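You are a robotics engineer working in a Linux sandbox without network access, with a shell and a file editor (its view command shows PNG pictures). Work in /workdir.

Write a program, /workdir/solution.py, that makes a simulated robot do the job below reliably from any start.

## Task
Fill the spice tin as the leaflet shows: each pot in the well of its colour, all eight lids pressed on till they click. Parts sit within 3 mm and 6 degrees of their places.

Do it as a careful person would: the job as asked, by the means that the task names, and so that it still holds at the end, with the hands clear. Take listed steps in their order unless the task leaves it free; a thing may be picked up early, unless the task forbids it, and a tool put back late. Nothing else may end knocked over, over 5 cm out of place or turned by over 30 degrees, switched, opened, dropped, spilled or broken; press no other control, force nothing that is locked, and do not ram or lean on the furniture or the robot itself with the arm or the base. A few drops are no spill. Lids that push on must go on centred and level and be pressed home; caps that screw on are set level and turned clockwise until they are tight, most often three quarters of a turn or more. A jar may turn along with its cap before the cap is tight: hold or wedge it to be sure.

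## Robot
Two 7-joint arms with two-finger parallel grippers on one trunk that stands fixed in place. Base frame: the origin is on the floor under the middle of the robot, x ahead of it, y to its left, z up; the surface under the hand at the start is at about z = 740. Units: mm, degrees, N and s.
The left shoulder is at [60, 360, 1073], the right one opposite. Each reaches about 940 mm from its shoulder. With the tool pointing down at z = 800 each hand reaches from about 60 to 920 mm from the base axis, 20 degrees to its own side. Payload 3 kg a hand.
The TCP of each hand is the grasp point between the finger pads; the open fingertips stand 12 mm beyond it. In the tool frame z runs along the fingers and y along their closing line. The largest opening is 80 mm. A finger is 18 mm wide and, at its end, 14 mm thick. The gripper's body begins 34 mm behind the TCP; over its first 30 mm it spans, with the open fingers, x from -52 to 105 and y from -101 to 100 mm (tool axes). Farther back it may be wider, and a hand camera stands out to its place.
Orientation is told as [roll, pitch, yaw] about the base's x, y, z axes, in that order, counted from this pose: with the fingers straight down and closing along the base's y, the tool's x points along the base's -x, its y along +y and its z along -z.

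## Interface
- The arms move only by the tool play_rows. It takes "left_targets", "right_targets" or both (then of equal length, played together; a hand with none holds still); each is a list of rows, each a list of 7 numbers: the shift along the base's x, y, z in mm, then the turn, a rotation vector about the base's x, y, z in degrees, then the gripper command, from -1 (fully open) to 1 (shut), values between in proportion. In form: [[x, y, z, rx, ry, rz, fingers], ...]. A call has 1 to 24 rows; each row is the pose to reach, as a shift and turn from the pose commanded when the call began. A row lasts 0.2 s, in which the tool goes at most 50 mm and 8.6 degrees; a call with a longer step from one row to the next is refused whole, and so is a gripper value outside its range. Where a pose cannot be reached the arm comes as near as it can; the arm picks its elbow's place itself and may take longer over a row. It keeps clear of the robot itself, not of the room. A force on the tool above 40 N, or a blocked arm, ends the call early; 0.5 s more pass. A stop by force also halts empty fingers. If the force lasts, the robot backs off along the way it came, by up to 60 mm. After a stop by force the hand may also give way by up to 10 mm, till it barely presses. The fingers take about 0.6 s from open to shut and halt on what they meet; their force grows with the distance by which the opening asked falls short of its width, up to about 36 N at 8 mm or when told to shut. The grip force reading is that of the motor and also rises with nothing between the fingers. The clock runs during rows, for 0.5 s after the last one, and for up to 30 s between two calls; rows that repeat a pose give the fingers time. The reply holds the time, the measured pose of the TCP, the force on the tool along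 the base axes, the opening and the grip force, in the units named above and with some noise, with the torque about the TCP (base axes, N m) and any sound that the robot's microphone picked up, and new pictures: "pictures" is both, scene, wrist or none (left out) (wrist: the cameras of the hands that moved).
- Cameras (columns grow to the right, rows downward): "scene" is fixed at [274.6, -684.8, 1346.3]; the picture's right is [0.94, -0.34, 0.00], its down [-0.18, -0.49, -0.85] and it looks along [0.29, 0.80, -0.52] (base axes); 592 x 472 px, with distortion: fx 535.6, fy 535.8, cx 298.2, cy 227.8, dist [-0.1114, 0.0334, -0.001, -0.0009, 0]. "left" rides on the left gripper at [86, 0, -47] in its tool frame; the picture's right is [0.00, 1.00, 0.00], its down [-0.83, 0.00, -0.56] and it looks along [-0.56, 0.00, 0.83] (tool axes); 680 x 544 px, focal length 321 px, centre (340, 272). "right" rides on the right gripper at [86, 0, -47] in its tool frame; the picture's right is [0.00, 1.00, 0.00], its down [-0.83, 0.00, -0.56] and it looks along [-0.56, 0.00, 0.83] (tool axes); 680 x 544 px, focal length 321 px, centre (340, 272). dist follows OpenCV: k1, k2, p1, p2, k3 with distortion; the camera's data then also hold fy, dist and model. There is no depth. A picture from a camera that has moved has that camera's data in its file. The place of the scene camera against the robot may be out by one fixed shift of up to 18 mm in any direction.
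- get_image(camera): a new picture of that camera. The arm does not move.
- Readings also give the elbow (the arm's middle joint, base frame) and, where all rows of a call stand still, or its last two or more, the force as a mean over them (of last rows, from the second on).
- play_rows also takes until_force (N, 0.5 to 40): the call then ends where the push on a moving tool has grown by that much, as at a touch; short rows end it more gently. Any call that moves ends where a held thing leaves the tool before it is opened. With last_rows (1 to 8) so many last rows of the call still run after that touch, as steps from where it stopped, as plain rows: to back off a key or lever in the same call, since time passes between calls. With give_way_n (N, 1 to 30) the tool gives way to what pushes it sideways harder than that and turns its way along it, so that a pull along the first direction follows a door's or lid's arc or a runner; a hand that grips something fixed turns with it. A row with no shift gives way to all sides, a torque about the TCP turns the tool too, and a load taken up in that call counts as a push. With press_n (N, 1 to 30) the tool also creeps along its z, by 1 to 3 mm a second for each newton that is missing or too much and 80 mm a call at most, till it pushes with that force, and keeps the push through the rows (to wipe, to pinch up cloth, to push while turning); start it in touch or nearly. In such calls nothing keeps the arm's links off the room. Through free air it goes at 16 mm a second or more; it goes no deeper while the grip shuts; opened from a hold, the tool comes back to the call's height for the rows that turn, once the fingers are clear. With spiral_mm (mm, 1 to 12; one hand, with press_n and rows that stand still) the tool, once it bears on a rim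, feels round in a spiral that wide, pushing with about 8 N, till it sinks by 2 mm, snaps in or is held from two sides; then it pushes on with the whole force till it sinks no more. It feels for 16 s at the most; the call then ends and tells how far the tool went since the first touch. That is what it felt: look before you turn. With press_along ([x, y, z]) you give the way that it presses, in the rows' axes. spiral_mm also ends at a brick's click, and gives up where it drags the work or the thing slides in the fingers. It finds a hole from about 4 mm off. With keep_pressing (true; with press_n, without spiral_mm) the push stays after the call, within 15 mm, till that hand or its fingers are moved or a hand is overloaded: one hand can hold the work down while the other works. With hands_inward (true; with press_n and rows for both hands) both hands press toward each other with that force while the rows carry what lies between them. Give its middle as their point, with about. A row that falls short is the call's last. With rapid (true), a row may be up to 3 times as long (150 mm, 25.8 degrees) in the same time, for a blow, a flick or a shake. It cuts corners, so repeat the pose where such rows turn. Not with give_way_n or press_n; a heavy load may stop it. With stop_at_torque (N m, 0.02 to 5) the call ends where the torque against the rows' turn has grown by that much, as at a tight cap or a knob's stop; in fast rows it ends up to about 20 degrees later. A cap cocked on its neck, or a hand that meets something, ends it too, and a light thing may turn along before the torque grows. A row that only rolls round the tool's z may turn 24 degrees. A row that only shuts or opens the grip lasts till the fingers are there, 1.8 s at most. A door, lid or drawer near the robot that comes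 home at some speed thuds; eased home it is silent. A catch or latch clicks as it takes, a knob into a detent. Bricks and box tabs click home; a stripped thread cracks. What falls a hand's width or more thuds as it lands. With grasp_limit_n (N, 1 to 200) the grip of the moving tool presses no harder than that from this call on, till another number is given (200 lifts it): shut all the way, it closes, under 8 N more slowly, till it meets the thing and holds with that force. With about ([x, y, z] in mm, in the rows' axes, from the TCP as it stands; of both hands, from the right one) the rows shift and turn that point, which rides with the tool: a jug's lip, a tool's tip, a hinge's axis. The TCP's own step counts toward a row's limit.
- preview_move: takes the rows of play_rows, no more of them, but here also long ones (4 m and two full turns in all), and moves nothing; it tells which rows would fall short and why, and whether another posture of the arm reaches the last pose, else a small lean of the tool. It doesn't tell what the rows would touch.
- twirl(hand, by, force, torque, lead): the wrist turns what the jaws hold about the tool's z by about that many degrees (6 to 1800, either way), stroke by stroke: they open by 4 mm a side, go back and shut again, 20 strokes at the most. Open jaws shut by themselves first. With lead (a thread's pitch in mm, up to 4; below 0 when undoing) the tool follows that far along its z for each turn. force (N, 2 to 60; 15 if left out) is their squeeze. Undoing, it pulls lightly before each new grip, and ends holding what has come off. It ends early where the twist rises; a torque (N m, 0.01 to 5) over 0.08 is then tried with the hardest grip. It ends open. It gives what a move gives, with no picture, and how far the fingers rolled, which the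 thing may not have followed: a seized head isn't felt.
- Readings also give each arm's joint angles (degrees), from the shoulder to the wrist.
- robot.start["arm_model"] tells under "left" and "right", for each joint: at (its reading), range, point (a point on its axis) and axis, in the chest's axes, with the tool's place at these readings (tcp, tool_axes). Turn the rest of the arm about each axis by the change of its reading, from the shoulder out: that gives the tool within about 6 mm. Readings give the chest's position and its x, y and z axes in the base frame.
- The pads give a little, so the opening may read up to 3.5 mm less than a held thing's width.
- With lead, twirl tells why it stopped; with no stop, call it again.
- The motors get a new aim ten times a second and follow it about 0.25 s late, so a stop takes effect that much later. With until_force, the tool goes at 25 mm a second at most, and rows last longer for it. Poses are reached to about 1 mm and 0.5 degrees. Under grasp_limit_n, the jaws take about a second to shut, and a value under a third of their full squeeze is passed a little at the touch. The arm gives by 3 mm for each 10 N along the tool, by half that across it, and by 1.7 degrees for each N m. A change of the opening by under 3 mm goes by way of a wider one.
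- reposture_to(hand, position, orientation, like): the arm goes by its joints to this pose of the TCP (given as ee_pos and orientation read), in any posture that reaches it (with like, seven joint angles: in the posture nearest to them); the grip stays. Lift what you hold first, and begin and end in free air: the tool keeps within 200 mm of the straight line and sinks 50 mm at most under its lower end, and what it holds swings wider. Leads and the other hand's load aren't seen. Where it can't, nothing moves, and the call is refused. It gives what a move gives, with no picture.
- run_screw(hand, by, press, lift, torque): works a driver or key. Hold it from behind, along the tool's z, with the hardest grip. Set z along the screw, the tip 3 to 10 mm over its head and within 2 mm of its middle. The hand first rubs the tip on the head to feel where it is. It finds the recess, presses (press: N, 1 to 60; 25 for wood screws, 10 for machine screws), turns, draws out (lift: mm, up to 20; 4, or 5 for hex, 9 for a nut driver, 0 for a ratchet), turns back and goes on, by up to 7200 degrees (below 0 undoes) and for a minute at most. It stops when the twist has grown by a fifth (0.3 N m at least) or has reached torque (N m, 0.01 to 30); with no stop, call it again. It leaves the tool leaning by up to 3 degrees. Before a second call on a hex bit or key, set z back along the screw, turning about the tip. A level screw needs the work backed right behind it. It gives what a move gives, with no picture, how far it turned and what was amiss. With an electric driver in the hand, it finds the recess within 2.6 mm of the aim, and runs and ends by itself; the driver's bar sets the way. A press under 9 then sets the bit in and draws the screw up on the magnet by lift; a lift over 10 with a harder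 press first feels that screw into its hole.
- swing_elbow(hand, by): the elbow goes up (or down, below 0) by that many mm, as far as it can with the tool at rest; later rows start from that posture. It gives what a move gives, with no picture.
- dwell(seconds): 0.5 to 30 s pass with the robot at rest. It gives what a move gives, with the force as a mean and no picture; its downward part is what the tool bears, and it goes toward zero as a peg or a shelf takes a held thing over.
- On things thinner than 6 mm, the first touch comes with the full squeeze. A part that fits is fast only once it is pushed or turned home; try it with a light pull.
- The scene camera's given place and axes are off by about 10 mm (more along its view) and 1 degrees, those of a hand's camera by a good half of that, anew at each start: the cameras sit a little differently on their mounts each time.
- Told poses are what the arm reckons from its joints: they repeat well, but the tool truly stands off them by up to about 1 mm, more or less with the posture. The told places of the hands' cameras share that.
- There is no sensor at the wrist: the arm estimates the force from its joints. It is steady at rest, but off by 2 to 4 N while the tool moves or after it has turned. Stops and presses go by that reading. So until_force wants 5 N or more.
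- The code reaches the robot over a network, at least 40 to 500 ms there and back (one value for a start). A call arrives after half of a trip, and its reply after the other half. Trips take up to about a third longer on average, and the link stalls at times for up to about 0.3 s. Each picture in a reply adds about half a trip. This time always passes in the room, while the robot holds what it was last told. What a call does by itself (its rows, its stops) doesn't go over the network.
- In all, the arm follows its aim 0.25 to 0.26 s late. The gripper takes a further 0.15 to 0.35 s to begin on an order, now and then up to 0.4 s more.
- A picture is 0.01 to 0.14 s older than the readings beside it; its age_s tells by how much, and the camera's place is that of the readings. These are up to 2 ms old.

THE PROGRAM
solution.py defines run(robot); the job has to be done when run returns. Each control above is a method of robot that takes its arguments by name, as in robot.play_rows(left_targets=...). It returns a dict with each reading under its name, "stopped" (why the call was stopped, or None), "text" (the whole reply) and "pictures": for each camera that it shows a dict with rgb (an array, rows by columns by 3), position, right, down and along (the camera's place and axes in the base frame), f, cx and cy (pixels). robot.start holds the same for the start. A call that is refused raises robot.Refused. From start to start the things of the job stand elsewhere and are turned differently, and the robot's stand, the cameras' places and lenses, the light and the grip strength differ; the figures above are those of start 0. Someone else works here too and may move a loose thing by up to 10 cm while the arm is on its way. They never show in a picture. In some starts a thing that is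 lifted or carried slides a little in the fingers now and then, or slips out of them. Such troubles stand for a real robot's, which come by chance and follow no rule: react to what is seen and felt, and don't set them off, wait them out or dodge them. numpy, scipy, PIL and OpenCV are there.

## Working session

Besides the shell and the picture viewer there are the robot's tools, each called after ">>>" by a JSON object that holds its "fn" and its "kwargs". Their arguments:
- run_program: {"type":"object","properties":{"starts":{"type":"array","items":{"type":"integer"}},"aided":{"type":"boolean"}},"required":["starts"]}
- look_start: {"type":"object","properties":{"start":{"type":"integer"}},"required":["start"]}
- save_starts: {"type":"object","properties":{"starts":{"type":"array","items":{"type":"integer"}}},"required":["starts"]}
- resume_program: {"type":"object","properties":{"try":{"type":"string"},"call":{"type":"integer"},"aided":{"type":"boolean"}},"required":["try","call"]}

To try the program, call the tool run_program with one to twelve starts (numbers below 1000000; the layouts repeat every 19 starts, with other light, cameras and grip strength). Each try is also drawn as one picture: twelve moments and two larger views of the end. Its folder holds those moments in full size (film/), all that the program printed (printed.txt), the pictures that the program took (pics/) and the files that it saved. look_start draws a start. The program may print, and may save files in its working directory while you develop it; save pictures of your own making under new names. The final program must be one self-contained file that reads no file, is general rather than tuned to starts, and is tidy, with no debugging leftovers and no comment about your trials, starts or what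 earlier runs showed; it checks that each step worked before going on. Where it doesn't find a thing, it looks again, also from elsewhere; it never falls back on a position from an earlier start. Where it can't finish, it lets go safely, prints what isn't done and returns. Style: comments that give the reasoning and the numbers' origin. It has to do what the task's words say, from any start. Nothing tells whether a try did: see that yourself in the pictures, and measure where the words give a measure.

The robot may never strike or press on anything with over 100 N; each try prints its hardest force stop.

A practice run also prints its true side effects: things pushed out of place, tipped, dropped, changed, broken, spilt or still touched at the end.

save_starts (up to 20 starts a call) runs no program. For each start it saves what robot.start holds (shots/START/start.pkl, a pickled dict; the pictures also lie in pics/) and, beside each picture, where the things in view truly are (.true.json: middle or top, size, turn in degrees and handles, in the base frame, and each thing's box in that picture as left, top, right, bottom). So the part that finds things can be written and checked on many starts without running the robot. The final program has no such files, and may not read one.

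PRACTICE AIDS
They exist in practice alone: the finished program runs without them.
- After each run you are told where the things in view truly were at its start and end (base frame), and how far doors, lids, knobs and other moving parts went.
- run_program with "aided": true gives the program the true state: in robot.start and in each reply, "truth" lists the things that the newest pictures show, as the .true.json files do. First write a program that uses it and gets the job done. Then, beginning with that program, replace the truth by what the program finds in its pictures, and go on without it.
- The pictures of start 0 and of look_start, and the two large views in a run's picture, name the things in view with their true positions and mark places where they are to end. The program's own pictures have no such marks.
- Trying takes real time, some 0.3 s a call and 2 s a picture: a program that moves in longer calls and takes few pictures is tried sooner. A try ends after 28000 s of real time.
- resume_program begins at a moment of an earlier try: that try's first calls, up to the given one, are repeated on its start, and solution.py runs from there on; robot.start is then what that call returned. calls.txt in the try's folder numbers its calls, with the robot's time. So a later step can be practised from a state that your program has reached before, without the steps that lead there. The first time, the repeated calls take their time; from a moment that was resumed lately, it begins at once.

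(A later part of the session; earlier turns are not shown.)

```bash
cd /workdir && cat src/a_model.py src/c_find.py
```

```text
"""Fill the spice tin: seven pots, their lids, the inner plate, two measures, the big lid.

Every part is described by a few upright tubes. That one description gives the outline that
is fitted to the hand cameras' pictures, tells what hides what, and is the obstacle that the
grasp planner keeps the hand off. Units: mm, degrees, N.
"""
import contextlib
import copy
import itertools

import cv2
import numpy as np
from scipy.optimize import linear_sum_assignment
from scipy.spatial.transform import Rotation

# ------------------------------------------------------------------------------ geometry

X, Y, Z = np.eye(3)


def unit(v):
    return v / np.maximum(np.linalg.norm(v, axis=-1, keepdims=True), 1e-9)


def dot(a, b):
    return (a * b).sum(-1)


def turn(vector):
    """The rotation matrix of a rotation vector in degrees."""
    return Rotation.from_rotvec(vector, degrees=True).as_matrix()


def turn_vector(matrix):
    return Rotation.from_matrix(matrix).as_rotvec(degrees=True)


def heading(v):
    return np.degrees(np.arctan2(v[1], v[0]))


def towards(angle):
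    """The level unit vector of a heading (or of an array of them)."""
    a = np.radians(angle)
    return np.stack([np.cos(a), np.sin(a), 0 * a], axis=-1)


def wrap(angle):
    return (angle + 180) % 360 - 180


def apart(a, b):
    """The distance of two points as seen from above."""
    return np.hypot(a[0] - b[0], a[1] - b[1])


class Pose:
    def __init__(self, p=(0, 0, 0), R=np.eye(3)):
        self.p, self.R = np.array(p, float), R

    def __matmul__(self, other):
        return Pose(self.apply(other.p), self.R @ other.R)

    def apply(self, points):
        return np.asarray(points) @ self.R.T + self.p

    def local(self, points):
        return (np.asarray(points) - self.p) @ self.R

    def inverse(self):
        return Pose(-self.p @ self.R, self.R.T)

    def shifted(self, by):
        return Pose(self.p + by, self.R)

    def at_height(self, z):
        return self.shifted((z - self.p[2]) * Z)

    @property
    def tilt(self):
        return np.degrees(np.arccos(np.clip(self.R[2, 2], -1, 1)))

    @property
    def yaw(self):
        """The turn about the vertical that is left when the tilt is taken out."""
        R = self.R
        return heading((R[0, 0] + R[1, 1], R[1, 0] - R[0, 1]))


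def upright(p, yaw=0.0):
    return Pose(p, turn(yaw * Z))


# ----------------------------------------------------------------------------- the parts
# Sizes are measured by triangulation in calibrated hand-camera pictures. A part's origin is
# the middle of its foot (of the bowl's foot for a measure), with z up.

TABLE = 740.0
BOARD = TABLE + 12          # top of the grey board on which most parts lie


def tube(outer, bottom, top, inner=0.0, at=(0, 0)):
    return at[0], at[1], inner, outer, bottom, top


class Shape:
    """Tubes are solid and show edges, blocks are only solid, lines are only edges.

    The first tube is the part's body. If that is of glass, it hides nothing from below.
    """

    def __init__(self, tubes=(), blocks=(), lines=(), glass=False):
        self.glass = glass
        self.tubes, self.blocks = np.reshape(tubes, (-1, 6)), np.reshape(blocks, (-1, 6))
        self.solids = np.r_[self.tubes, self.blocks]
        points, tangents = [], []
        for x, y, inner, outer, bottom, top in tubes:
            for r, z in ((outer, top), (outer, bottom), (inner, top)):
                angles = np.linspace(0, 360, int(10 * np.sqrt(r)), endpoint=False)
                points.append((x, y, z) + r * towards(angles))
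                tangents.append(towards(angles + 90))
        for a, b in np.reshape(lines, (-1, 2, 3)):
            count = max(3, int(np.linalg.norm(b - a) / 2))
            points.append(np.linspace(a, b, count + 2)[1:-1])
            tangents.append(np.tile(unit(b - a), (count, 1)))
        self.points, self.tangents = np.vstack(points), np.vstack(tangents)
        self.radius = np.hypot(*self.points[:, :2].T).max()
        self.height = self.points[:, 2].max()
        self.round = not self.solids[:, :2].any()
        self.large = self.radius > 90

    def edges(self, eye):
        """Edge points and their directions, with the flanks that the tubes show to this eye."""
        tall = self.tubes[self.tubes[:, 5] - self.tubes[:, 4] > 9]
        centre, radius = tall[:, :2], tall[:, 3:4]
        sight = eye[:2] - centre
        cosine = np.minimum(radius / np.linalg.norm(sight, axis=1, keepdims=True), 1)
        foot = centre + radius * cosine * unit(sight)
        side = radius * np.sqrt(1 - cosine ** 2) * unit(sight)[:, ::-1] * (1, -1)
        flanks = [np.c_[foot + sign * side, tall[:, 4] * (1 - k) + tall[:, 5] * k][cosine[:, 0] < 0.8]
                  for sign in (-1, 1) for k in (0.2, 0.4, 0.6, 0.8)]
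        flanks = np.vstack(flanks)
        return np.r_[self.points, flanks], np.r_[self.tangents, np.tile(Z, (len(flanks), 1))]

    def hides(self, points, eye):
        """Which of the points lie behind one of the solids, seen from the eye."""
        x, y, inner, outer, bottom, top = self.solids[int(self.glass and eye[2] < 0):].T[:, :, None]
        skin = 0.3                                  # a solid must not hide its own edges
        dx, dy, dz = (eye - points).T + 1e-6
        px, py = points[:, 0] - x, points[:, 1] - y
        ends = np.sort([(bottom + skin - points[:, 2]) / dz, (top - skin - points[:, 2]) / dz], 0)
        ends = np.clip(ends, 0, 1)
        nearest = np.clip(-(px * dx + py * dy) / (dx * dx + dy * dy), *ends)
        closest = np.hypot(px + nearest * dx, py + nearest * dy)
        farthest = np.hypot(px + ends * dx, py + ends * dy).max(0)
        return ((ends[1] > ends[0]) & (closest < outer - skin) & (farthest > inner + skin)).any(0)


def measure_shape(radius, floor, height):
    """A tapered bowl with a flat handle that ends in a foot 88 from the bowl's middle along x."""
    sides = -5.35, 5.35
    return Shape([tube(radius, height - 0.1, height, radius - 1.45), tube(floor, 0, 1.5)],
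                 [tube(radius - 0.5, 2, height, radius - 1.45)]
                 + [tube(5, height - 2.5, height, at=(x, 0)) for x in np.linspace(radius + 4, 83, 13)],
                 [[(radius, y, height), (88, y, height)] for y in sides]
                 + [[(88, y, 0), (88, y, height)] for y in sides] + [[(88, y, height) for y in sides]])


# The wells' places, as on the leaflet; the tin's key points along its y.
WELLS = {"salt": np.zeros(3)}
WELLS.update({name: 64 * towards(angle) for name, angle in (
    ("chilli", 0), ("turmeric", 60), ("mustard", 120), ("curry leaf", 180), ("dal", 240), ("cumin", 300))})
WELL_FLOOR, LEDGE, BIG_LID_SEAT, RIM = 4.0, 62.0, 67.0, 76.0       # above the tin's foot
LID_SEAT, PLATE_TOP = 32.0, 3.6                                     # above a pot's, the plate's
PURPLE_RING, STEEL_RING = (-36, 42), (-36, -42)

TIN = Shape([tube(99.7, 0, RIM, 96.9), tube(97, LEDGE - 3, LEDGE, 93.3)]
            + [tube(29.9, WELL_FLOOR, 14.1, 27.2, at) for at in WELLS.values()],
            [tube(6, LEDGE, 74, at=(0, 93))])
TIN_WALL = Shape(TIN.tubes[:1])
POT = Shape([tube(24.7, 1.6, 37.9, 23.2), tube(23.2, 30, 35.3), tube(23, 0, 5)], [tube(24.7, 1.6, 35)])
SPICE_SURFACE = Shape(lines=[23.2 * towards(angle + np.array([-8, 8])) + 35.3 * Z for angle in range(0, 360, 12)])
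POT_LID = Shape([tube(27.5, 0.4, 8.5), tube(6.8, 9, 20.6), tube(8.5, 20.6, 22.9), tube(7.1, 21, 24.1)], glass=True)
PLATE = Shape([tube(95.8, 0, PLATE_TOP), tube(8.6, PLATE_TOP, 16), tube(11, 16, 20.5),
               tube(23.6, PLATE_TOP, 7.8, 20.8, PURPLE_RING), tube(18.1, PLATE_TOP, 7.7, 15.4, STEEL_RING)]
              + [tube(2.5, PLATE_TOP, 16.5, at=(38, y + side)) for y in (-42, 42) for side in (-9.2, 9.2)],
              lines=[((x, 86, PLATE_TOP), (x, 95, PLATE_TOP)) for x in (-6, 6)])
PURPLE, STEEL = measure_shape(20, 14.7, 14.9), measure_shape(14.1, 9.8, 11.1)
BIG_LID = Shape([tube(102.4, 0, 12.3), tube(93.8, 12.3, 19.5), tube(90.8, 17, 22.2),
                 tube(11.9, 22.2, 39), tube(15, 39, 45)])


class Thing:
    def __init__(self, name, shape, pose):
        self.name, self.shape, self.pose = name, shape, pose

    def at(self, pose):
        twin = copy.copy(self)
        twin.pose = pose
        return twin

    @property
    def middle(self):
        return self.pose.apply(self.shape.height / 2 * Z)

    @property
    def points(self):
        return self.pose.apply(self.shape.points)

    @property
    def fallen(self):
        return self.pose.tilt > 50


def distance_to(thing, points, girth=0.0):
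    """How far points (or level discs) are from the thing; what is under a standing one counts as inside."""
    x, y, inner, outer, bottom, top = thing.shape.solids.T[:, :, None]
    px, py, pz = thing.pose.local(points).T
    radial = np.hypot(px - x, py - y)
    sideways = np.maximum(radial - outer, inner - radial) - girth
    return np.maximum(np.maximum(sideways, pz - top), (bottom if thing.fallen else -12) - pz).min(0)


# ------------------------------------------------------------------------------ the hand
# Hand poses use the frame in which the orientation readings are zero: z runs from the
# fingertips up to the wrist, y along the closing line, and the camera stands out along -x.

FINGERTIP = 12.0


def slab(x0, x1, y0, y1, z):
    return [(x0, y0, z), (x1, y0, z), (x1, y1, z), (x0, y1, z)]


def finger_pieces(gap, hollow=False):
    """Each piece is the hull of a lower and an upper rectangle.

    Above the pad a finger bends outward. The camera looks through that hollow; the planner
    counts it as solid, to be safe.
    """
    inside = (8, 16, 13) if hollow else (0, 5, 0)
    finger = np.array([slab(-9, 9, 0, 14, -FINGERTIP) + slab(-9, 9, 0, 15.5, 6),
                       slab(-9, 9, inside[0], 15.5, 6) + slab(-10.5, 10.5, inside[1], 26.5, 21),
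                       slab(-10.5, 10.5, inside[1], 26.5, 21) + slab(-10.5, 10.5, inside[2], 26.5, 34)]) + gap / 2 * Y
    return np.r_[finger, finger * (1, -1, 1)]


# ----------------------------------------------------------------------- finding the parts

# Support of true parts is 0.6 to 0.85; that of a part's outline on a look-alike is under 0.6.
CLEAR, LIKELY, FAINT = 0.7, 0.5, 0.35


def ring_centres(view, radius, z):
    """Where the view shows something like a circle of this radius on the level z, and how well."""
    step = 1.0 if radius < 50 else 2.0
    corner = view.camera.p[:2] - 400 * step ** 0.5          # farther off, the view is too slanting
    flat, valid = view.from_above(corner, (int(800 / step ** 0.5),) * 2, z, step)
    field = edge_field(flat) * valid[..., None]
    half = int(radius / step) + 3
    rows, columns = np.mgrid[-half:half + 1, -half:half + 1]
    ring = np.exp(-(np.hypot(rows, columns) - radius / step) ** 2 / 1.5)
    angle = 2 * np.arctan2(rows, columns)
    score = sum(cv2.filter2D(field[..., i], -1, wave(angle) * ring / ring.sum(), borderType=cv2.BORDER_CONSTANT)
                for i, wave in enumerate((np.cos, np.sin)))
    peaks = np.argwhere((score == cv2.dilate(score, np.ones((21, 21)))) & (score > 0.2))
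    return [(score[tuple(peak)], np.r_[corner + step * peak, z]) for peak in peaks]


def explains(thing, eye, centre):
    """Whether a circle seen from the eye about this centre is just one of the thing's own."""
    tubes = thing.shape.tubes
    axis_points = thing.pose.apply(np.linspace(tubes[:, [0, 1, 4]], tubes[:, [0, 1, 5]], 4))
    return np.linalg.norm(np.cross(axis_points - eye, unit(centre - eye)), axis=-1).min() < 9


def nearest_views(views, point, others=(), count=4):
    """The nearest views, those first in which the point's surroundings are free to see."""
    around = point + 20 * towards(np.arange(0, 360, 45))
    return sorted(views, key=lambda view: np.linalg.norm(view.camera.p - point)
                  - 400 * view.shows(around, others).mean())[:count]


def attitudes(yaws, pitches=(0,), rolls=(0,)):
    return Rotation.from_euler("ZYX", grid(yaws, pitches, rolls), degrees=True).as_matrix()


def spun(thing, views, others=(), most=180):
    """The thing turned about its own axis, by so much at the most, to where its outline fits best."""
    if thing.shape.round:
        return thing
    # A measure across the board's edge (12 high, 88 from the bowl) slopes by up to 9 degrees.
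    slopes = (0, -4.5, 4.5, -9, 9) if most == 180 and not thing.shape.large else (0,)
    return best_turn(thing, thing.pose.R @ attitudes(range(-most, most + 1), slopes), views, others)


def settle(thing, views, others=(), tipped=True):
    """The best fit near the thing's pose, and its support: flat on table or board, else leaning."""
    eye, top = views[0].camera.p, thing.shape.tubes[0, 5] * Z
    sight = thing.pose.apply(top) - eye
    results = []
    for level in (TABLE, BOARD):
        foot = eye + sight * (level + top[2] - eye[2]) / sight[2] - top
        flat = fit(thing.at(upright(foot, thing.pose.yaw)), views, others, FLAT)
        results.append((flat, support(flat, views, others)))
    starts = [thing] if max(value for _, value in results) < CLEAR else []
    if tipped and starts:
        # Try it tipped every way about the circle that was seen, nearer and farther as well.
        shifts = grid((-1.5, 0, 1.5), (-1.5, 0, 1.5), range(-9, 10, 3)) @ [X, Y, sight / sight[2]]
        leaning = []
        for tilt, angle in itertools.product((12, 24), range(0, 360, 45)):
            pose = Pose(eye + sight, turn(tilt * towards(angle))) @ upright(-top, thing.pose.yaw)
            leaning.append(best_shift(thing.at(pose), shifts, views, others))
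        starts += sorted(leaning, key=lambda start: -support(start, views, others))[:3]
    for start in starts:
        free = fit(start, views, others)
        results.append((free, support(free, views, others) - 0.04))     # freedom alone gains this much
    return max(results, key=lambda result: result[1])


def unexplained(views, spots, count):
    """The few spots above which the views show the most edges that run in all directions."""
    strengths, spots = [], np.array(spots)
    for view in views:
        field = view.blurred(1.5).field
        size = np.linalg.norm(field, axis=2, keepdims=True)
        mean = cv2.GaussianBlur(np.dstack([size, field]) * size, (0, 0), 16)
        varied = sample(mean[..., 0] - np.hypot(mean[..., 1], mean[..., 2]), view.project(spots + 20 * Z))
        strengths.append(np.where(view.shows(spots + 20 * Z), np.log(varied + 1e-3), np.nan))
    strengths = np.array(strengths) - np.nanmedian(strengths)
    score, best = np.nansum(strengths, 0) / (np.isfinite(strengths).sum(0) + 1), []
    for _ in range(count):
        best.append(spots[score.argmax()])
        score[apart(spots.T, best[-1]) < 40] = -np.inf
    return best


def tilted_all_round(tilts, spacing):
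    return np.concatenate([attitudes(np.arange(0, 360, spacing / max(np.sin(np.radians(tilt)), 0.01)), [tilt])
                           for tilt in tilts])


# A round part may lie any way. A measure rests on a face or a side, and its handle may be propped up.
ANY_WAY = tilted_all_round(range(0, 181, 18), 15)
MEASURE_WAYS = attitudes(range(0, 360, 5), (0, -20), (0, 84, -84, 180))


def tumbled(shape, spot, views, others, across=range(-28, 29, 4), up=(0, 12)):
    """The best fit of a small part in any attitude, lying at one of these distances from the spot."""
    shifts = grid(across, across, up)
    soft = [view.blurred(2.2 * view.focal / np.linalg.norm(view.camera.p - spot)) for view in views]
    starts = []
    for R in ANY_WAY if shape.round else MEASURE_WAYS:
        foot = np.r_[R[:2, 2] * shape.height / 2, (shape.points @ R[2]).min()]
        starts.append(best_shift(Thing("", shape, Pose(spot - foot, R)), shifts, soft, others))
    starts.sort(key=lambda start: -support(start, soft, others, 300))
    fits = [fit(start, views, others, (5, 5, 2, 8, 8, 8), (7, 5, 3, 2, 1.5)) for start in starts[:12]]
    return max(fits, key=lambda thing: support(thing, views, others, 300) * has_room(thing, others))


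def propped(shape, spot, views, others):
    """The best fit of a large part that may lean on something near the spot: by its rim, then by its knob."""
    radius, level = shape.tubes[0, [3, 5]]
    rim = Shape(lines=[radius * towards(angle + np.array([-2, 2])) + level * Z for angle in range(0, 360, 18)])
    knob = Shape(shape.tubes[~shape.tubes[:, :2].any(1) & (shape.tubes[:, 3] < 20)])
    soft = [view.blurred(3.5 * view.focal / np.linalg.norm(view.camera.p - spot)) for view in views]
    coarse = grid(range(-91, 92, 7), range(-91, 92, 7), range(0, 120, 9))
    fine = grid(*[np.arange(-18, 19, 1.5)] * 3)
    rims = [best_shift(Thing("", rim, Pose(spot, R)), coarse, soft) for R in tilted_all_round(range(0, 41, 8), 8)]
    rims.sort(key=lambda guess: -support(guess, soft))
    knobs = [best_shift(Thing("", knob, fit(guess, views, widths=(12, 9, 6, 4)).pose), fine, views)
             for guess in rims[:12]]
    top = max(knobs, key=lambda guess: support(guess, views)).pose @ Pose(shape.height * Z)
    rocked = [Thing("", shape, top @ Pose(R=R) @ Pose(-shape.height * Z))
              for R in attitudes([0], range(-10, 11, 2), range(-10, 11, 2))]
    return fit(spun(max(rocked, key=lambda guess: support(guess, views)), views, others), views, others)


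def which_end_up(pot, views, others):
    """The pot as it is or turned over. Its ends look much alike, but one that stands shows its spice."""
    def merit(guess):
        spice = support(Thing("", SPICE_SURFACE, guess.pose), views, [guess, *others])
        return support(guess, views, others, 300) + (0 if guess.fallen else 0.3 * (spice - LIKELY))
    return max(pot, fit(pot.at(pot.pose @ Pose(POT.height * Z, turn(180 * X))), views, others), key=merit)


def identify(suspect, views, others):
    """The part as close views show it in the suspect's place, or None if there is none."""
    others = nearby(others, suspect.middle, suspect.shape)
    views = nearest_views(views, suspect.middle, others)
    spot = np.r_[suspect.middle[:2], max(suspect.points[:, 2].min(), TABLE + 8)]
    thing = tumbled(suspect.shape, spot, views, others, range(-15, 16, 3), range(-8, 9, 4))
    if thing.shape is POT:
        thing = which_end_up(thing, views, others)
    if not thing.fallen:
        thing = settle(thing, views, others, tipped=False)[0]
    return thing if support(thing, views, others) > LIKELY and has_room(thing, others) else None


def is_gone(thing, views, others):
    """Whether near views have the thing's place in sight, and yet do not show it."""
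    views = [view for view in nearest_views(views, thing.middle, others, 3)
             if view.shows(thing.points, others).mean() > 0.7 and np.linalg.norm(view.camera.p - thing.middle) < 400]
    return len(views) > 1 and support(fit(thing, views, others, (2, 2, 1, 1, 1, 2)), views, others) < FAINT


def has_room(thing, others):
    """Whether the thing could really be there, and not in the table or in another part."""
    return thing.points[:, 2].min() > TABLE - 5 and not any(
        np.linalg.norm(thing.middle - other.middle) < 15 or distance_to(other, thing.points).min() < -7
        for other in others if not other.shape.large)


def nearby(things, point, shape):
    return [thing for thing in things if apart(thing.pose.p, point) < thing.shape.radius + shape.radius + 90]


def search(shapes, views, others=(), farthest=np.inf, levels=((TABLE + BOARD) / 2,)):
    """One thing for each of the shapes, as far as the views show them, none of them an 'other'.

    Each sighting of a shape's main circle is fitted in several views. Clear cases are taken
    at once; the doubtful rest is then also tried tipped, and competes by support.
    """
    wanted, found = list(shapes), []
    sightings = [(value, shape, view.camera.p, centre)
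                 for shape in dict.fromkeys(shapes) for view in views for level in levels
                 for value, centre in ring_centres(view, shape.tubes[0, 3], level + shape.tubes[0, 5])]
    sightings.sort(key=lambda sighting: -sighting[0])

    def take(thing):
        taken = any(np.linalg.norm(thing.middle - old.middle) < 22 for old in (*found, *others) if old.shape is not TIN)
        if thing.shape in wanted and thing.middle[0] < farthest and not taken:
            wanted.remove(thing.shape)
            found.append(thing)

    for tipped in (False, True):
        doubtful = []
        for _, shape, eye, centre in sightings:
            known, tried = [*others, *found], [thing for thing, _ in doubtful if thing.shape is shape]
            if shape not in wanted or len(tried) > 24 or any(explains(old, eye, centre) for old in known):
                continue
            if sum(explains(old, eye, centre) for old in tried) > 1:
                continue
            known = nearby(known, centre, shape)
            near = nearest_views(views, centre, known)
            along_sight = np.outer(range(-12, 13), centre - eye) / (centre - eye)[2]
            thing = best_shift(Thing("", shape, Pose(centre - shape.tubes[0, 5] * Z)), along_sight, near, known)
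            thing, value = settle(spun(thing, near, known), near, known, tipped)
            if value > CLEAR:
                take(thing)
            else:
                doubtful.append((thing, value))
    for thing, value in sorted(doubtful, key=lambda result: -result[1]):
        if value > LIKELY:
            take(thing)
    return found


def simplest(guesses, views, others=()):
    """Of fits with ever more freedom, a later one wins only if it fits clearly better."""
    values = [support(guess, views, others) - 0.07 * rank for rank, guess in enumerate(guesses)]
    return guesses[np.argmax(values)]


def in_the_hand(load, view, others):
    """The load as the view shows it: as it was or slid down, else shifted and swung between the pads."""
    held = load.at(view.hand @ load.pose)
    closing, axis = view.hand.R[:, 1], held.pose.R[:, 2]
    axes = np.c_[np.cross(closing, axis), closing, axis]
    guesses = []
    for shift, swing, roll in ((0, 0, 0), (2, 3, 0), (7, 21, 0), (1, 6, 6)):
        # The rounded knob of a large part can also roll on the pads, once the part has met something.
        if roll and (not load.shape.large or max(support(guess, [view], others) for guess in guesses) > LIKELY):
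            break
        spin = swing * (view.gap > 20)                          # held by its bowl, a measure can turn too
        swung = [view.hand @ Pose(R=R) @ load.pose
                 for R in attitudes([0], range(-swing, swing + 1, 3), range(-roll, roll + 1, 2))]
        slides = grid(np.arange(-shift, shift + 0.1, 0.5), [-0.5, 0, 0.5], np.arange(-14, 3, 0.5)) @ axes.T
        starts = [best_shift(load.at(pose), slides, [view], others) for pose in swung]
        start = max((spun(start, [view], others, spin) for start in starts),
                    key=lambda guess: support(guess, [view], others))
        freedom = shift, 0.3 + roll / 3, 3, 0.3 + roll, swing, 3
        guesses.append(fit(start, [view], others, freedom, (6, 4, 3, 2, 2), axes))
    return simplest(guesses, [view], others)


def in_or_askew(due, views, others):
    """The part that the views show where this one is due, in its seat or askew on it, or None."""
    shifts = grid(range(-7, 8), range(-7, 8), np.arange(0, 13, 1.5))
    tilts = [0 * Z, *(7 * towards(np.arange(0, 360, 60))), *(15 * towards(np.arange(0, 360, 45)))]
    askew = []
    for tilt in tilts:
        start = due.at(Pose(due.pose.p, turn(tilt * min(1, 40 / due.shape.radius)) @ due.pose.R))
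        askew.append(fit(best_shift(start, shifts, views, others), views, others))
    flat = fit(due, views, others, (2, 2, 0, 0, 0, 2), (6, 4, 3, 2))
    # An empty seat's circles can lend a measure or a tipped pot a support of 0.45.
    blinkered = [view.without(others) for view in views]
    trials = ((flat, FAINT if due.shape.round else LIKELY),
              (max(askew, key=lambda guess: support(guess, blinkered, others)), LIKELY))
    guesses = [guess for guess, least in trials if support(guess, blinkered, others) > least]
    return simplest(guesses, views, others) if guesses else None


def colour_of(points, views, others):
    """Median red/green, blue/green and brightness (log scale) of the points in the views."""
    colours = [sample(view.image, view.project(points))[view.shows(points, others)] for view in views]
    red, green, blue = np.log(np.median(np.vstack([*colours, (128, 128, 128)]), 0) + 8)
    return np.array([red - green, blue - green, green / 2])


# Mean colour_of each spice and of each well's floor; light and camera change them by about 0.1.
SPICE_COLOURS = {"salt": (0, 0, 2.6), "chilli": (0.8, -0.15, 2.0), "turmeric": (0.3, -1.15, 2.45),
                 "mustard": (0.1, 0, 1.95), "curry leaf": (-0.2, -0.4, 2.2), "dal": (0.25, -0.8, 2.4),
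                 "cumin": (0.15, -0.2, 2.15)}
WELL_COLOURS = {"salt": (0, 0, 2.5), "chilli": (0.55, -0.05, 2.05), "turmeric": (0.2, -1.15, 2.3),
                "mustard": (0, 0, 1.8), "curry leaf": (-0.55, -0.55, 2.2), "dal": (0.55, -0.5, 2.1),
                "cumin": (0.2, -0.1, 2.05)}
PATCH = 18 * towards(np.arange(0, 360, 10))         # inside a pot's or well's rim, outside a lid's knob


def name_pots(pots, names, views, others):
    """Give each pot one of the names, so that the spices' colours agree best over all."""
    if not pots:
        return
    colours = [colour_of(pot.pose.apply(PATCH + 36.5 * Z), nearest_views(views, pot.middle), others) for pot in pots]
    misfit = [[np.sum((colour - SPICE_COLOURS[name]) ** 2) for name in names] for colour in colours]
    for i, j in zip(*linear_sum_assignment(misfit)):
        pots[i].name = names[j]


def turned_by_colour(tin, views, filled=()):
    """The wells' outline repeats every 60 degrees: take the turn at which their colours agree."""
    def misfit(pose):
        total = 0
        for name, at in WELLS.items():
            z, expected = (41, SPICE_COLOURS[name]) if name in filled else (8, WELL_COLOURS[name])
            total += np.sum((colour_of(pose.apply(at + PATCH + z * Z), views, [Thing("", TIN, pose)]) - expected) ** 2)
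        return total
    return tin.at(min((tin.pose @ upright((0, 0, 0), yaw) for yaw in range(0, 360, 60)), key=misfit))


class Room:
    """The board, the wall at the table's left end and the leaflet that leans behind the board."""

    SIZE = np.array([335, 850])         # of the board, which lies square to the table

    def __init__(self, views, tin):
        corner, size = np.round(tin.pose.p[:2] - (330, 700)), (560, 1400)
        boardlike = np.zeros(size, np.float32)
        for view in views:
            flat, valid = view.from_above(corner, size, BOARD)
            warmth = np.ma.array((flat[..., 0] - flat[..., 2]) / (flat[..., 0] + flat[..., 2] + 1), mask=~valid)
            # Grey board lies just in front of the tin, bare wood at the near end of this window.
            grey, wood = np.ma.median(warmth[165:225, 550:850]), np.ma.median(warmth[:70, 450:950])
            share = (warmth - grey) / (wood - grey)
            boardlike += np.ma.clip(1 - 3 * abs(share), -1, 1).filled(0)
        sums = cv2.boxFilter(boardlike, -1, tuple(self.SIZE[::-1]), anchor=(0, 0), borderType=cv2.BORDER_CONSTANT)
        self.middle = corner + np.unravel_index(np.argmax(sums), size) + self.SIZE / 2
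        self.snags = []                 # the hand's poses at which something has gone wrong

    @property
    def far_corner(self):
        return self.middle + self.SIZE / 2

    @property
    def leaflet(self):
        """Beyond this x, the leaflet's foot and drawings can pass for parts."""
        return self.far_corner[0] + 12

    def edge_pieces(self):
        """Short boxes that cover the board's edge."""
        corners = np.c_[self.middle + self.SIZE / 2 * [(-1, -1), (1, -1), (1, 1), (-1, 1), (-1, -1)], np.zeros(5)]
        post = slab(-8, 8, -8, 8, TABLE) + slab(-8, 8, -8, 8, BOARD)
        posts = np.linspace(corners[:-1], corners[1:], 15)[:, :, None] + post
        return np.concatenate([posts[:-1], posts[1:]], 2).reshape(-1, 16, 3)

    def off_board(self, points):
        """How far outside the board's outline the points are; negative inside."""
        return (abs(np.asarray(points)[..., :2] - self.middle) - self.SIZE / 2).max(-1)

    def clearance(self, points):
        x, y, z = np.moveaxis(points, -1, 0)
        # The leaflet's foot is at least 15 behind the board, and it leans back by 30 degrees.
        # The table, and with it the free room, ends 175 beyond the board.
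        back, left = self.far_corner
        return np.minimum.reduce([z - TABLE, np.maximum(z - BOARD, self.off_board(points) - 2),
                                  back + 15 + 0.57 * (z - TABLE) - x, left + 155 - y])
```

```bash
cd /workdir && cat src/d_plan.py src/e_arm.py
```

```text
# ------------------------------------------------------------------------------ planning

SHOULDERS = {"left": np.array([60.0, 360, 1073]), "right": np.array([60.0, -360, 1073])}
SIDES = {"left": 1, "right": -1}
PARKED = {side: np.array([340.0, sign * 370, 1080]) for side, sign in SIDES.items()}
FLANGE = 207.0          # from the TCP up the hand's axis to the level of the wrist
HANDS_APART = 290.0     # nearer to the parked hand than this, the robot holds the other one back
ROOMY = 12.0            # a clearance beyond which more is no better


def hull_points(corners, spacing):
    """Points on the bottom and the sides of a piece given by its lower and upper rectangle."""
    def between(a, b, step=spacing):
        return np.linspace(a, b, int(np.ceil(np.linalg.norm(b - a, axis=-1).max() / step)) + 1)

    def ring(level, step):
        return np.vstack([between(a, b, step) for a, b in zip(level, np.roll(level, 1, 0))])

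    lower, upper = np.reshape(corners, (2, 4, 3))
    bottom = between(between(lower[0], lower[1]), between(lower[3], lower[2])).reshape(-1, 3)
    edge = ring(lower, 4)               # so close that the tin's thin wall cannot pass between them
    return np.unique(np.vstack([edge, bottom, *(ring(level, spacing) for level in between(lower, upper))]), axis=0)


# Palm, cable box, camera, its stalk, back of the hand and last link, each drawn 3 wider and 1 lower than measured.
BODY_PIECES = [slab(-23, 23, -104, 104, 33) + slab(-23, 23, -104, 104, 80),
               slab(25, 55, -21, 21, 44) + slab(25, 55, -21, 21, 83),
               slab(-111, -69, -16, 16, 47) + slab(-111, -69, -16, 16, 82),
               slab(-72, -28, -9, 9, 68) + slab(-72, -28, -9, 9, 69),
               slab(-35, 35, -104, 104, 88) + slab(-35, 35, -104, 104, 100),
               slab(-46, 46, -30, 30, 100) + slab(-52, 52, -30, 30, 200)]
FINGER_POINTS = np.vstack([hull_points(piece, 5) for piece in finger_pieces(0.01)])
BODY_POINTS = np.vstack([hull_points(piece, 8) for piece in BODY_PIECES])


def hand_points(R, p, gaps):
    """Surface points of the hand for each of many poses and openings."""
    fingers = FINGER_POINTS + np.multiply.outer(gaps / 2, np.sign(FINGER_POINTS) * Y)
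    R = np.swapaxes(R, 1, 2)
    return np.concatenate([fingers @ R, BODY_POINTS @ R], 1) + p[:, None]


def clearance(R, p, gaps, things, room=None):
    """The hand's least distance from the things and the room, for each of many poses."""
    if len(p) > 200:                    # in batches, to spare memory
        return np.concatenate([clearance(R[i:i + 200], p[i:i + 200], gaps[i:i + 200], things, room)
                               for i in range(0, len(p), 200)])
    points = hand_points(R, p, gaps)
    least = np.full(len(p), ROOMY)
    if room:
        least = np.minimum(least, room.clearance(points).min(1))
    ceiling = max(thing.middle[2] + thing.shape.height for thing in things) + ROOMY
    owner, points = np.nonzero(points[..., 2] < ceiling)[0], points[points[..., 2] < ceiling]
    for thing in things:
        span = thing.shape.radius + 2 * ROOMY
        if apart(p.T, thing.middle).min() < span + 130:
            top = thing.shape.height + ROOMY
            near = (points @ thing.pose.R[:, 2] < thing.pose.p @ thing.pose.R[:, 2] + top)
            near[near] = apart(points[near].T, thing.middle) < span
            np.minimum.at(least, owner[near], distance_to(thing, points[near]))
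    return least


def wrist_turn(side, yaw, p):
    """The last joint's angle (range -209 to 119) at which the hand has this yaw at this place."""
    return wrap(SIDES[side] * (yaw - heading((p - SHOULDERS[side]).T)) + 45) - 45


def wrist_of(side, flange, axis):
    """The wrist's place, its hinge (pointing left) and the forearm's direction, with the elbow up.

    From the arm model: the wrist is 88 beside the hand's axis, upper arm and forearm span 327
    and 393, and the forearm's own axis runs 12 degrees steeper than its span.
    """
    forearm = SHOULDERS[side] - flange
    left = np.cross(forearm, Z)
    for _ in range(3):
        hinge = unit(np.cross(forearm, axis))
        hinge *= np.sign(dot(hinge, left))[:, None]
        wrist = flange + 88 * np.cross(axis, hinge)
        stretch = np.linalg.norm(SHOULDERS[side] - wrist, axis=1, keepdims=True)
        back = (SHOULDERS[side] - wrist) / stretch
        bend = np.arccos(np.clip((stretch ** 2 + 393 ** 2 - 327 ** 2) / (2 * 393 * stretch), -1, 1)) + np.radians(12)
        forearm = back * np.cos(bend) + unit(Z - back * back[:, 2:]) * np.sin(bend)
    return wrist, hinge, forearm


def strain(side, R, p, things=()):
    """The cost of many hand poses for one arm: infinite where it cannot take them."""
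    axis = R[:, :, 2]
    flange = p + FLANGE * axis
    wrist, hinge, forearm = wrist_of(side, flange, axis)
    stretch = np.linalg.norm(wrist - SHOULDERS[side], axis=1)
    bend = heading((dot(forearm, axis), dot(np.cross(forearm, axis), hinge)))       # its range ends at -33
    possible = (stretch < 715) & (apart(wrist.T, SHOULDERS[side]) > 235) & (bend > -25) & (axis[:, 2] > 0.2)
    possible &= apart(flange.T, PARKED[side] * (1, -1, 1)) > HANDS_APART
    # The last joint's angle: as paths reckon it, from the hand's yaw, and as it is.
    twist = wrist_turn(side, heading((R[:, 0, 0] + R[:, 1, 1], R[:, 1, 0] - R[:, 0, 1])), p)
    possible &= abs(twist + 45) < 170
    twist += wrap(SIDES[side] * heading((dot(hinge, R[:, :, 1]), dot(hinge, R[:, :, 0]))) - twist)
    possible &= abs(twist + 45) < 146
    # The wrist's housing is a drum, 55 in radius at the most, that stands out by 110 toward the robot's middle.
    for out, radius in ((0, 62), (55, 62), (110, 50)):
        underside = wrist - SIDES[side] * out * hinge - radius * Z
        possible &= underside[:, 2] > BOARD + 20
        for thing in things:
            possible &= distance_to(thing, underside, girth=radius * (not thing.fallen)) > 0
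    # A steep lean has to bend away from the forearm; sideways or back, it flips the wrist over.
    steep = np.maximum(np.degrees(np.arccos(axis[:, 2].clip(-1, 1))) - 35, 0) / 10
    awkward = 8 * (1 - dot(hinge, unit(np.cross(forearm, Z))) ** 2) + (np.maximum(30 - bend, 0) / 10) ** 2
    return np.where(possible, (np.maximum(stretch - 690, 0) / 14) ** 2 + (twist / 150) ** 2 + steep * awkward, np.inf)


class Grasps:
    """Ways to hold a part, as arrays: the hand's pose in its frame, width, the hand's lean, cost."""

    def __init__(self, rows):
        self.R, self.p, self.width, self.lean, self.cost = (np.array(column, float) for column in zip(*rows))

    def clear_of(self, thing):
        """Those in which nothing but the pads comes near the thing."""
        fits = clearance(thing.pose.R @ self.R, thing.pose.apply(self.p), self.width + 4, [thing]) > 1.2
        return Grasps(itertools.compress(zip(self.R, self.p, self.width, self.lean, self.cost), fits))

    def pose(self, i):
        return Pose(self.p[i], self.R[i])


def standing_grasps(shape, *holds):
    """The ways to hold a part that stands.

    A hold is (point between the pads, lowest level for the fingertips, width, turns of the hand
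    about the part's axis, greatest lean, reluctance). The hand leans only about its closing
    line, so that the pads stay flat on the part.
    """
    rows = []
    for point, lowest, width, spins, most, reluctance in holds:
        for lean, spin in itertools.product(range(-most, most + 1, 5), spins):
            R, a = turn(spin * Z) @ turn(lean * Y), np.radians(abs(lean))
            p = point + R[:, 2] * (FINGERTIP + (lowest - point[2] + 9 * np.sin(a)) / np.cos(a))
            blind = (min(lean + 10, 0) / 8) ** 2                # leaning back, the camera sees parts edge-on
            rows.append((R, p, width, lean, reluctance + abs(lean) / 9 + (lean / 20) ** 2 + blind))
    return Grasps(rows).clear_of(Thing("", shape, Pose()))


ALL_ROUND = range(0, 360, 4)


def measure_grasps(shape):
    """By the handle if possible, else by the bowl, above the 4 mm ring that it goes into."""
    top, radius = shape.height, shape.tubes[0, 3]
    return standing_grasps(shape, ((0, 0, top - 1), 5.5, 2 * radius, ALL_ROUND, 45, 3),
                           *[((x, 0, top - 1), top - 7, 10.7, (0, 180), 35, x / 50) for x in (36, 48, 60, 76)])


GRASPS = {POT: standing_grasps(POT, ((0, 0, 32), 25, 50, ALL_ROUND, 25, 0), ((0, 0, 35), 31, 50, ALL_ROUND, 0, 6)),
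          POT_LID: standing_grasps(POT_LID, ((0, 0, 21.5), 11, 17, ALL_ROUND, 25, 0)),
          PLATE: standing_grasps(PLATE, ((0, 0, 18), 6, 22, ALL_ROUND, 20, 0)),
          BIG_LID: standing_grasps(BIG_LID, ((0, 0, 42), 31, 30, ALL_ROUND, 20, 0)),
          PURPLE: measure_grasps(PURPLE), STEEL: measure_grasps(STEEL)}
WIDE, NARROW = 18.0, 5.0        # how much wider than the part the fingers open: at ease, and when cramped


# The round body of each part that can fall over: diameter, height, and the level to grip across.
BODIES = {POT: (50, 38, 22), POT_LID: (55, 8.5, 4.5), PURPLE: (40, 15, 9), STEEL: (28, 11, 6)}
RELEASE_LEANS = np.arange(-50, 66, 5)
RELEASES = turn(np.outer(RELEASE_LEANS, Y))


def release_costs(shape, R, p):
    """For many grasps and each of the RELEASES: how far from standing the part is, and the TCP's height."""
    up = RELEASES[:, 2] @ np.swapaxes(R, 1, 2)                  # in the part's frame
    heights = up @ shape.points[::3].T - up @ p[:, :, None]
    level = np.maximum(-heights.min(2), 3 - (np.r_[FINGER_POINTS, BODY_POINTS] @ RELEASES[:, 2].T).min(0))
    tilt = np.degrees(np.arccos(up[..., 2].clip(-1, 1)))
    return (tilt / 20) ** 2 + (RELEASE_LEANS / 40) ** 2 + (level + heights.mean(2)) / 4, level


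def fallen_grasps(thing):
    """Ways to hold a fallen part, across its body or by its two faces; cheap ones let it be stood up."""
    diameter, height, level = BODIES[thing.shape]
    vertical, rows = thing.pose.R[2], []
    for closing in (*towards(heading(vertical) + np.arange(0, 360, 10)), Z, -Z):
        if abs(closing @ vertical) < 0.4:                       # steeper, the palm would meet the table
            up = unit(vertical - (closing @ vertical) * closing)
            point, width = (height / 2 * Z + (diameter / 2 - 10) * up, height) if closing[2] else (level * Z, diameter)
            for lean in range(-50, 51, 5):
                R = np.c_[np.cross(closing, up), closing, up] @ turn(lean * Y)
                most = 1 / np.max(abs(up @ R) / (6.5, 1, 10.3))  # the point has to stay on the pads
                rows += [(R, point + rise * up, width, lean, rise / 3 + (lean / 35) ** 2) for rise in (3, 7, most)]
    grasps = Grasps(rows).clear_of(thing)
    grasps.cost += release_costs(thing.shape, grasps.R, grasps.p)[0].min(1)
    return grasps


def rough_grasps(thing, tin):
    """Upright grips, at any turn, near the middle of a part that lies too cramped for a proper one."""
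    diameter, height, _ = BODIES[thing.shape]
    radii, angles, levels = grid(np.linspace(0, diameter / 2, 9), range(0, 360, 6), np.linspace(0, height, 13)).T
    body = thing.pose.apply(radii[:, None] * towards(angles) + np.outer(levels, Z))
    middle, rows = body.mean(0), []
    for R in attitudes(heading(middle - tin.pose.p) + np.arange(0, 360, 7.5)):
        x, y, z = ((body - middle) @ R).T
        for aside, rise in itertools.product(range(-12, 13, 4), range(8, 23, 2)):
            between = y[(abs(x - aside) < 11) & (z > rise - FINGERTIP - 2)]
            if len(between):
                hold = thing.pose.inverse() @ Pose(middle + R @ (aside, (between.min() + between.max()) / 2, rise), R)
                rows.append((hold.R, hold.p, np.ptp(between), 0, abs(aside) / 3 + (rise / 6) ** 2 + np.ptp(y) / 3))
    return Grasps(rows).clear_of(thing)


def lined_up(load, gap):
    """The load once the squeeze has turned its faces, or else its flanks, flat against the pads."""
    diameter, height, _ = BODIES[load.shape]
    axis, middle = load.pose.R[:, 2], load.pose.apply(height / 2 * Z)
    goal = unit(axis * (Y if gap < (diameter + height) / 2 else X + Z))
    swing = turn(np.degrees(np.arccos(min(axis @ goal, 1))) * unit(np.cross(axis, goal)))
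    return load.at(Pose(middle * (X + Z), swing) @ load.pose.shifted(-middle))


def pot_drop(lean):
    """The palm would meet the tin's rim: a pot is let go this high, already inside its well's ring."""
    return 5.5 + 0.32 * abs(lean)


def costs(R, p, gaps, things, room):
    """For each arm, the cost of many hand poses: strain, nearness to anything, and past trouble."""
    by_side = {side: strain(side, R, p, things) for side in SIDES}
    usable = np.isfinite(np.minimum(*by_side.values()))
    nearness = np.full(len(p), np.inf)
    if usable.any():
        free = clearance(R[usable], p[usable], gaps[usable], things, room)
        nearness[usable] = np.where(free > 0.8, 8 / np.maximum(free, 0.8), np.inf)
    for snag in room.snags:             # so that a retry goes about it otherwise; this trace is that of 25 degrees
        nearness += 3 * ((apart(p.T, snag.p) < 15) & ((R * snag.R).sum((1, 2)) > 2.8))
    return {side: value + nearness for side, value in by_side.items()}


def grasp_costs(thing, things, room, in_well=False, grasps=None):
    """The costs of all grasps of the thing where it is."""
    grasps = grasps or GRASPS[thing.shape]
    p = thing.pose.apply(grasps.p) + in_well * np.outer(pot_drop(grasps.lean), Z)
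    return costs(thing.pose.R @ grasps.R, p, grasps.width + NARROW, things, room)


def best_carry(shape, here, there):
    """The cheapest (cost, side, grasp) that serves at both ends; a round part may end at any turn."""
    grasps, options = GRASPS[shape], []
    for side in SIDES:
        arrival = there[side].copy()
        if shape.round:
            for lean in np.unique(grasps.lean):
                arrival[grasps.lean == lean] = arrival[grasps.lean == lean].min()
        total = here[side] + arrival + grasps.cost
        options.append((total.min(), side, total.argmin()))
    return min(options)


# -------------------------------------------------------------------------------- motion

TRAVEL_LEVEL = BOARD + RIM + 14         # hand and load stay above this on their way


class Setback(Exception):
    """A step did not work out; the job can go on after a fresh look."""


class Arm:
    def __init__(self, robot, side, readings):
        self.robot, self.side, self.readings = robot, side, readings    # both arms share the readings
        self.mount = NOMINAL_MOUNT
        self.opening = 80.0             # as commanded
        self.load = None                # the held thing, with its pose in the hand
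        self.give = np.zeros(3)         # how far a press has left the hand behind its command
        self.clicked = False

    @property
    def pose(self):
        angles = self.readings[self.side + "_orientation"]
        return Pose(self.readings[self.side + "_ee_pos"], Rotation.from_euler("xyz", angles, degrees=True).as_matrix())

    @property
    def gap(self):
        return self.readings[self.side + "_finger_gap"]

    def call(self, control, **arguments):
        self.readings.update(getattr(self.robot, control)(**arguments))
        self.clicked |= "snap" in self.readings["text"]
        if self.load and (self.gap < 2 or "left the tool" in self.readings["text"]):
            self.load = None
            raise Setback("it slipped out of the fingers")

    def look(self):
        self.call("get_image", camera=self.side)
        return View(self.readings["pictures"][self.side], self.pose.p, self.gap, self.mount)

    def play(self, poses, **options):
        """One call of rows. They count from the measured pose, which also takes out any sag."""
        start, self.give = self.pose.shifted(self.give), np.zeros(3)
        rows = [[*map(float, np.r_[pose.p - start.p, turn_vector(pose.R @ start.R.T)]), 1 - self.opening / 40]
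                for pose in poses]
        try:
            self.call("play_rows", **{self.side + "_targets": rows}, **options)
        except self.robot.Refused as refusal:
            raise Setback(f"a move was refused ({refusal})") from refusal

    def set_opening(self, opening):
        self.opening = float(min(opening, 80))
        self.play([self.pose] * 2)

    def shut(self):
        """A limit above the full squeeze of 36 N takes nothing from the grip, but slows the jaws."""
        self.opening = 0.0
        self.play([self.pose] * 2, grasp_limit_n=60)

    def path(self, start, end, step=None):
        """Rows on the straight line, turning the way that the last joint has room for."""
        def angles(pose):
            yaw = heading(pose.p - SHOULDERS[self.side]) + SIDES[self.side] * wrist_turn(self.side, pose.yaw, pose.p)
            return np.r_[turn_vector(pose.R @ turn(-yaw * Z))[:2], yaw]
        first, last, step = angles(start), angles(end), step or (25 if self.load else 36)
        count = int(max(np.linalg.norm(end.p - start.p) / step, np.linalg.norm(last - first) / 7)) + 1
        return [Pose(p, turn(a * (1, 1, 0)) @ turn(a * Z))
                for p, a in zip(np.linspace(start.p, end.p, count + 1), np.linspace(first, last, count + 1))][1:]

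    def move(self, pose):
        self.follow(self.path(self.pose, pose))

    def follow(self, rows):
        """Through free air, where nothing should stop the arm."""
        for i in range(0, len(rows), 12):
            self.play(rows[i:i + 12] + rows[-1:] * (i + 12 >= len(rows)))
            if self.readings["stopped"]:
                raise Setback(f"the {self.side} arm was stopped ({self.readings['stopped']})")
            if len(rows) > 4:
                self.keep_elbow_up()
        if np.linalg.norm(self.pose.p - rows[-1].p) > 5:
            raise Setback(f"the {self.side} arm fell short")

    def keep_elbow_up(self):
        """Left to itself the elbow drifts sideways, where it could meet the wall."""
        shoulder = SHOULDERS[self.side]
        sideways = towards(heading(self.pose.apply(FLANGE * Z) - shoulder) + 90)
        if abs((self.readings[self.side + "_elbow"] - shoulder) @ sideways) > 55:
            with contextlib.suppress(self.robot.Refused):
                self.call("swing_elbow", hand=self.side, by=150)

    def over(self, pose):
        """The pose raised, if need be, until hand and load are above the tin."""
        low = hand_points(pose.R[None], pose.p[None], np.array([max(self.gap, self.opening)]))[..., 2].min()
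        if self.load:                   # it may have swung in the fingers, by up to 20 degrees
            low = min(low, pose.apply(self.load.points)[:, 2].min() - self.load.shape.radius / 3)
        return pose.shifted(max(TRAVEL_LEVEL - low, 0) * Z)

    def travel(self, pose):
        """Straight up, then across to above the pose."""
        start = self.over(self.pose)
        self.follow(self.path(self.pose, start) + [self.over(row) for row in self.path(start, self.over(pose))])

    def feel_to(self, pose, force=8, step=5):
        """Go slowly toward the pose and stop at a touch; return how much of the way is left."""
        way = np.linalg.norm(pose.p - self.pose.p)
        self.play(self.path(self.pose, pose, max(step, way / 23)), until_force=force)
        rest = pose.p - self.pose.p
        ran_through = not self.readings["stopped"] and "out of reach" not in self.readings["text"]
        if ran_through and 1.5 < np.linalg.norm(rest) < 20:
            self.give = rest
        return np.linalg.norm(rest)

    def let_go(self):
        """Open just enough, rise, and return what was held, with its pose in the room."""
        thing, self.load = self.load.at(self.pose @ self.load.pose), None
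        self.set_opening(self.gap + NARROW)
        self.move(self.over(self.pose.shifted(75 * Z)))
        return thing

    @property
    def flipped(self):
        """Whether a steep lean has turned the forearm over, which the planner does not reckon with."""
        return abs(self.readings[self.side + "_joint angles"][4]) > 100

    def park(self):
        if np.linalg.norm(self.pose.p - PARKED[self.side]) > 10:
            self.travel(Pose(PARKED[self.side]))
        if self.flipped:
            with contextlib.suppress(self.robot.Refused):
                self.call("reposture_to", hand=self.side, position=PARKED[self.side].tolist(),
                          orientation=[0, 0, 0], like=[0, -45, 0, 160, 0, 60, 0])
```

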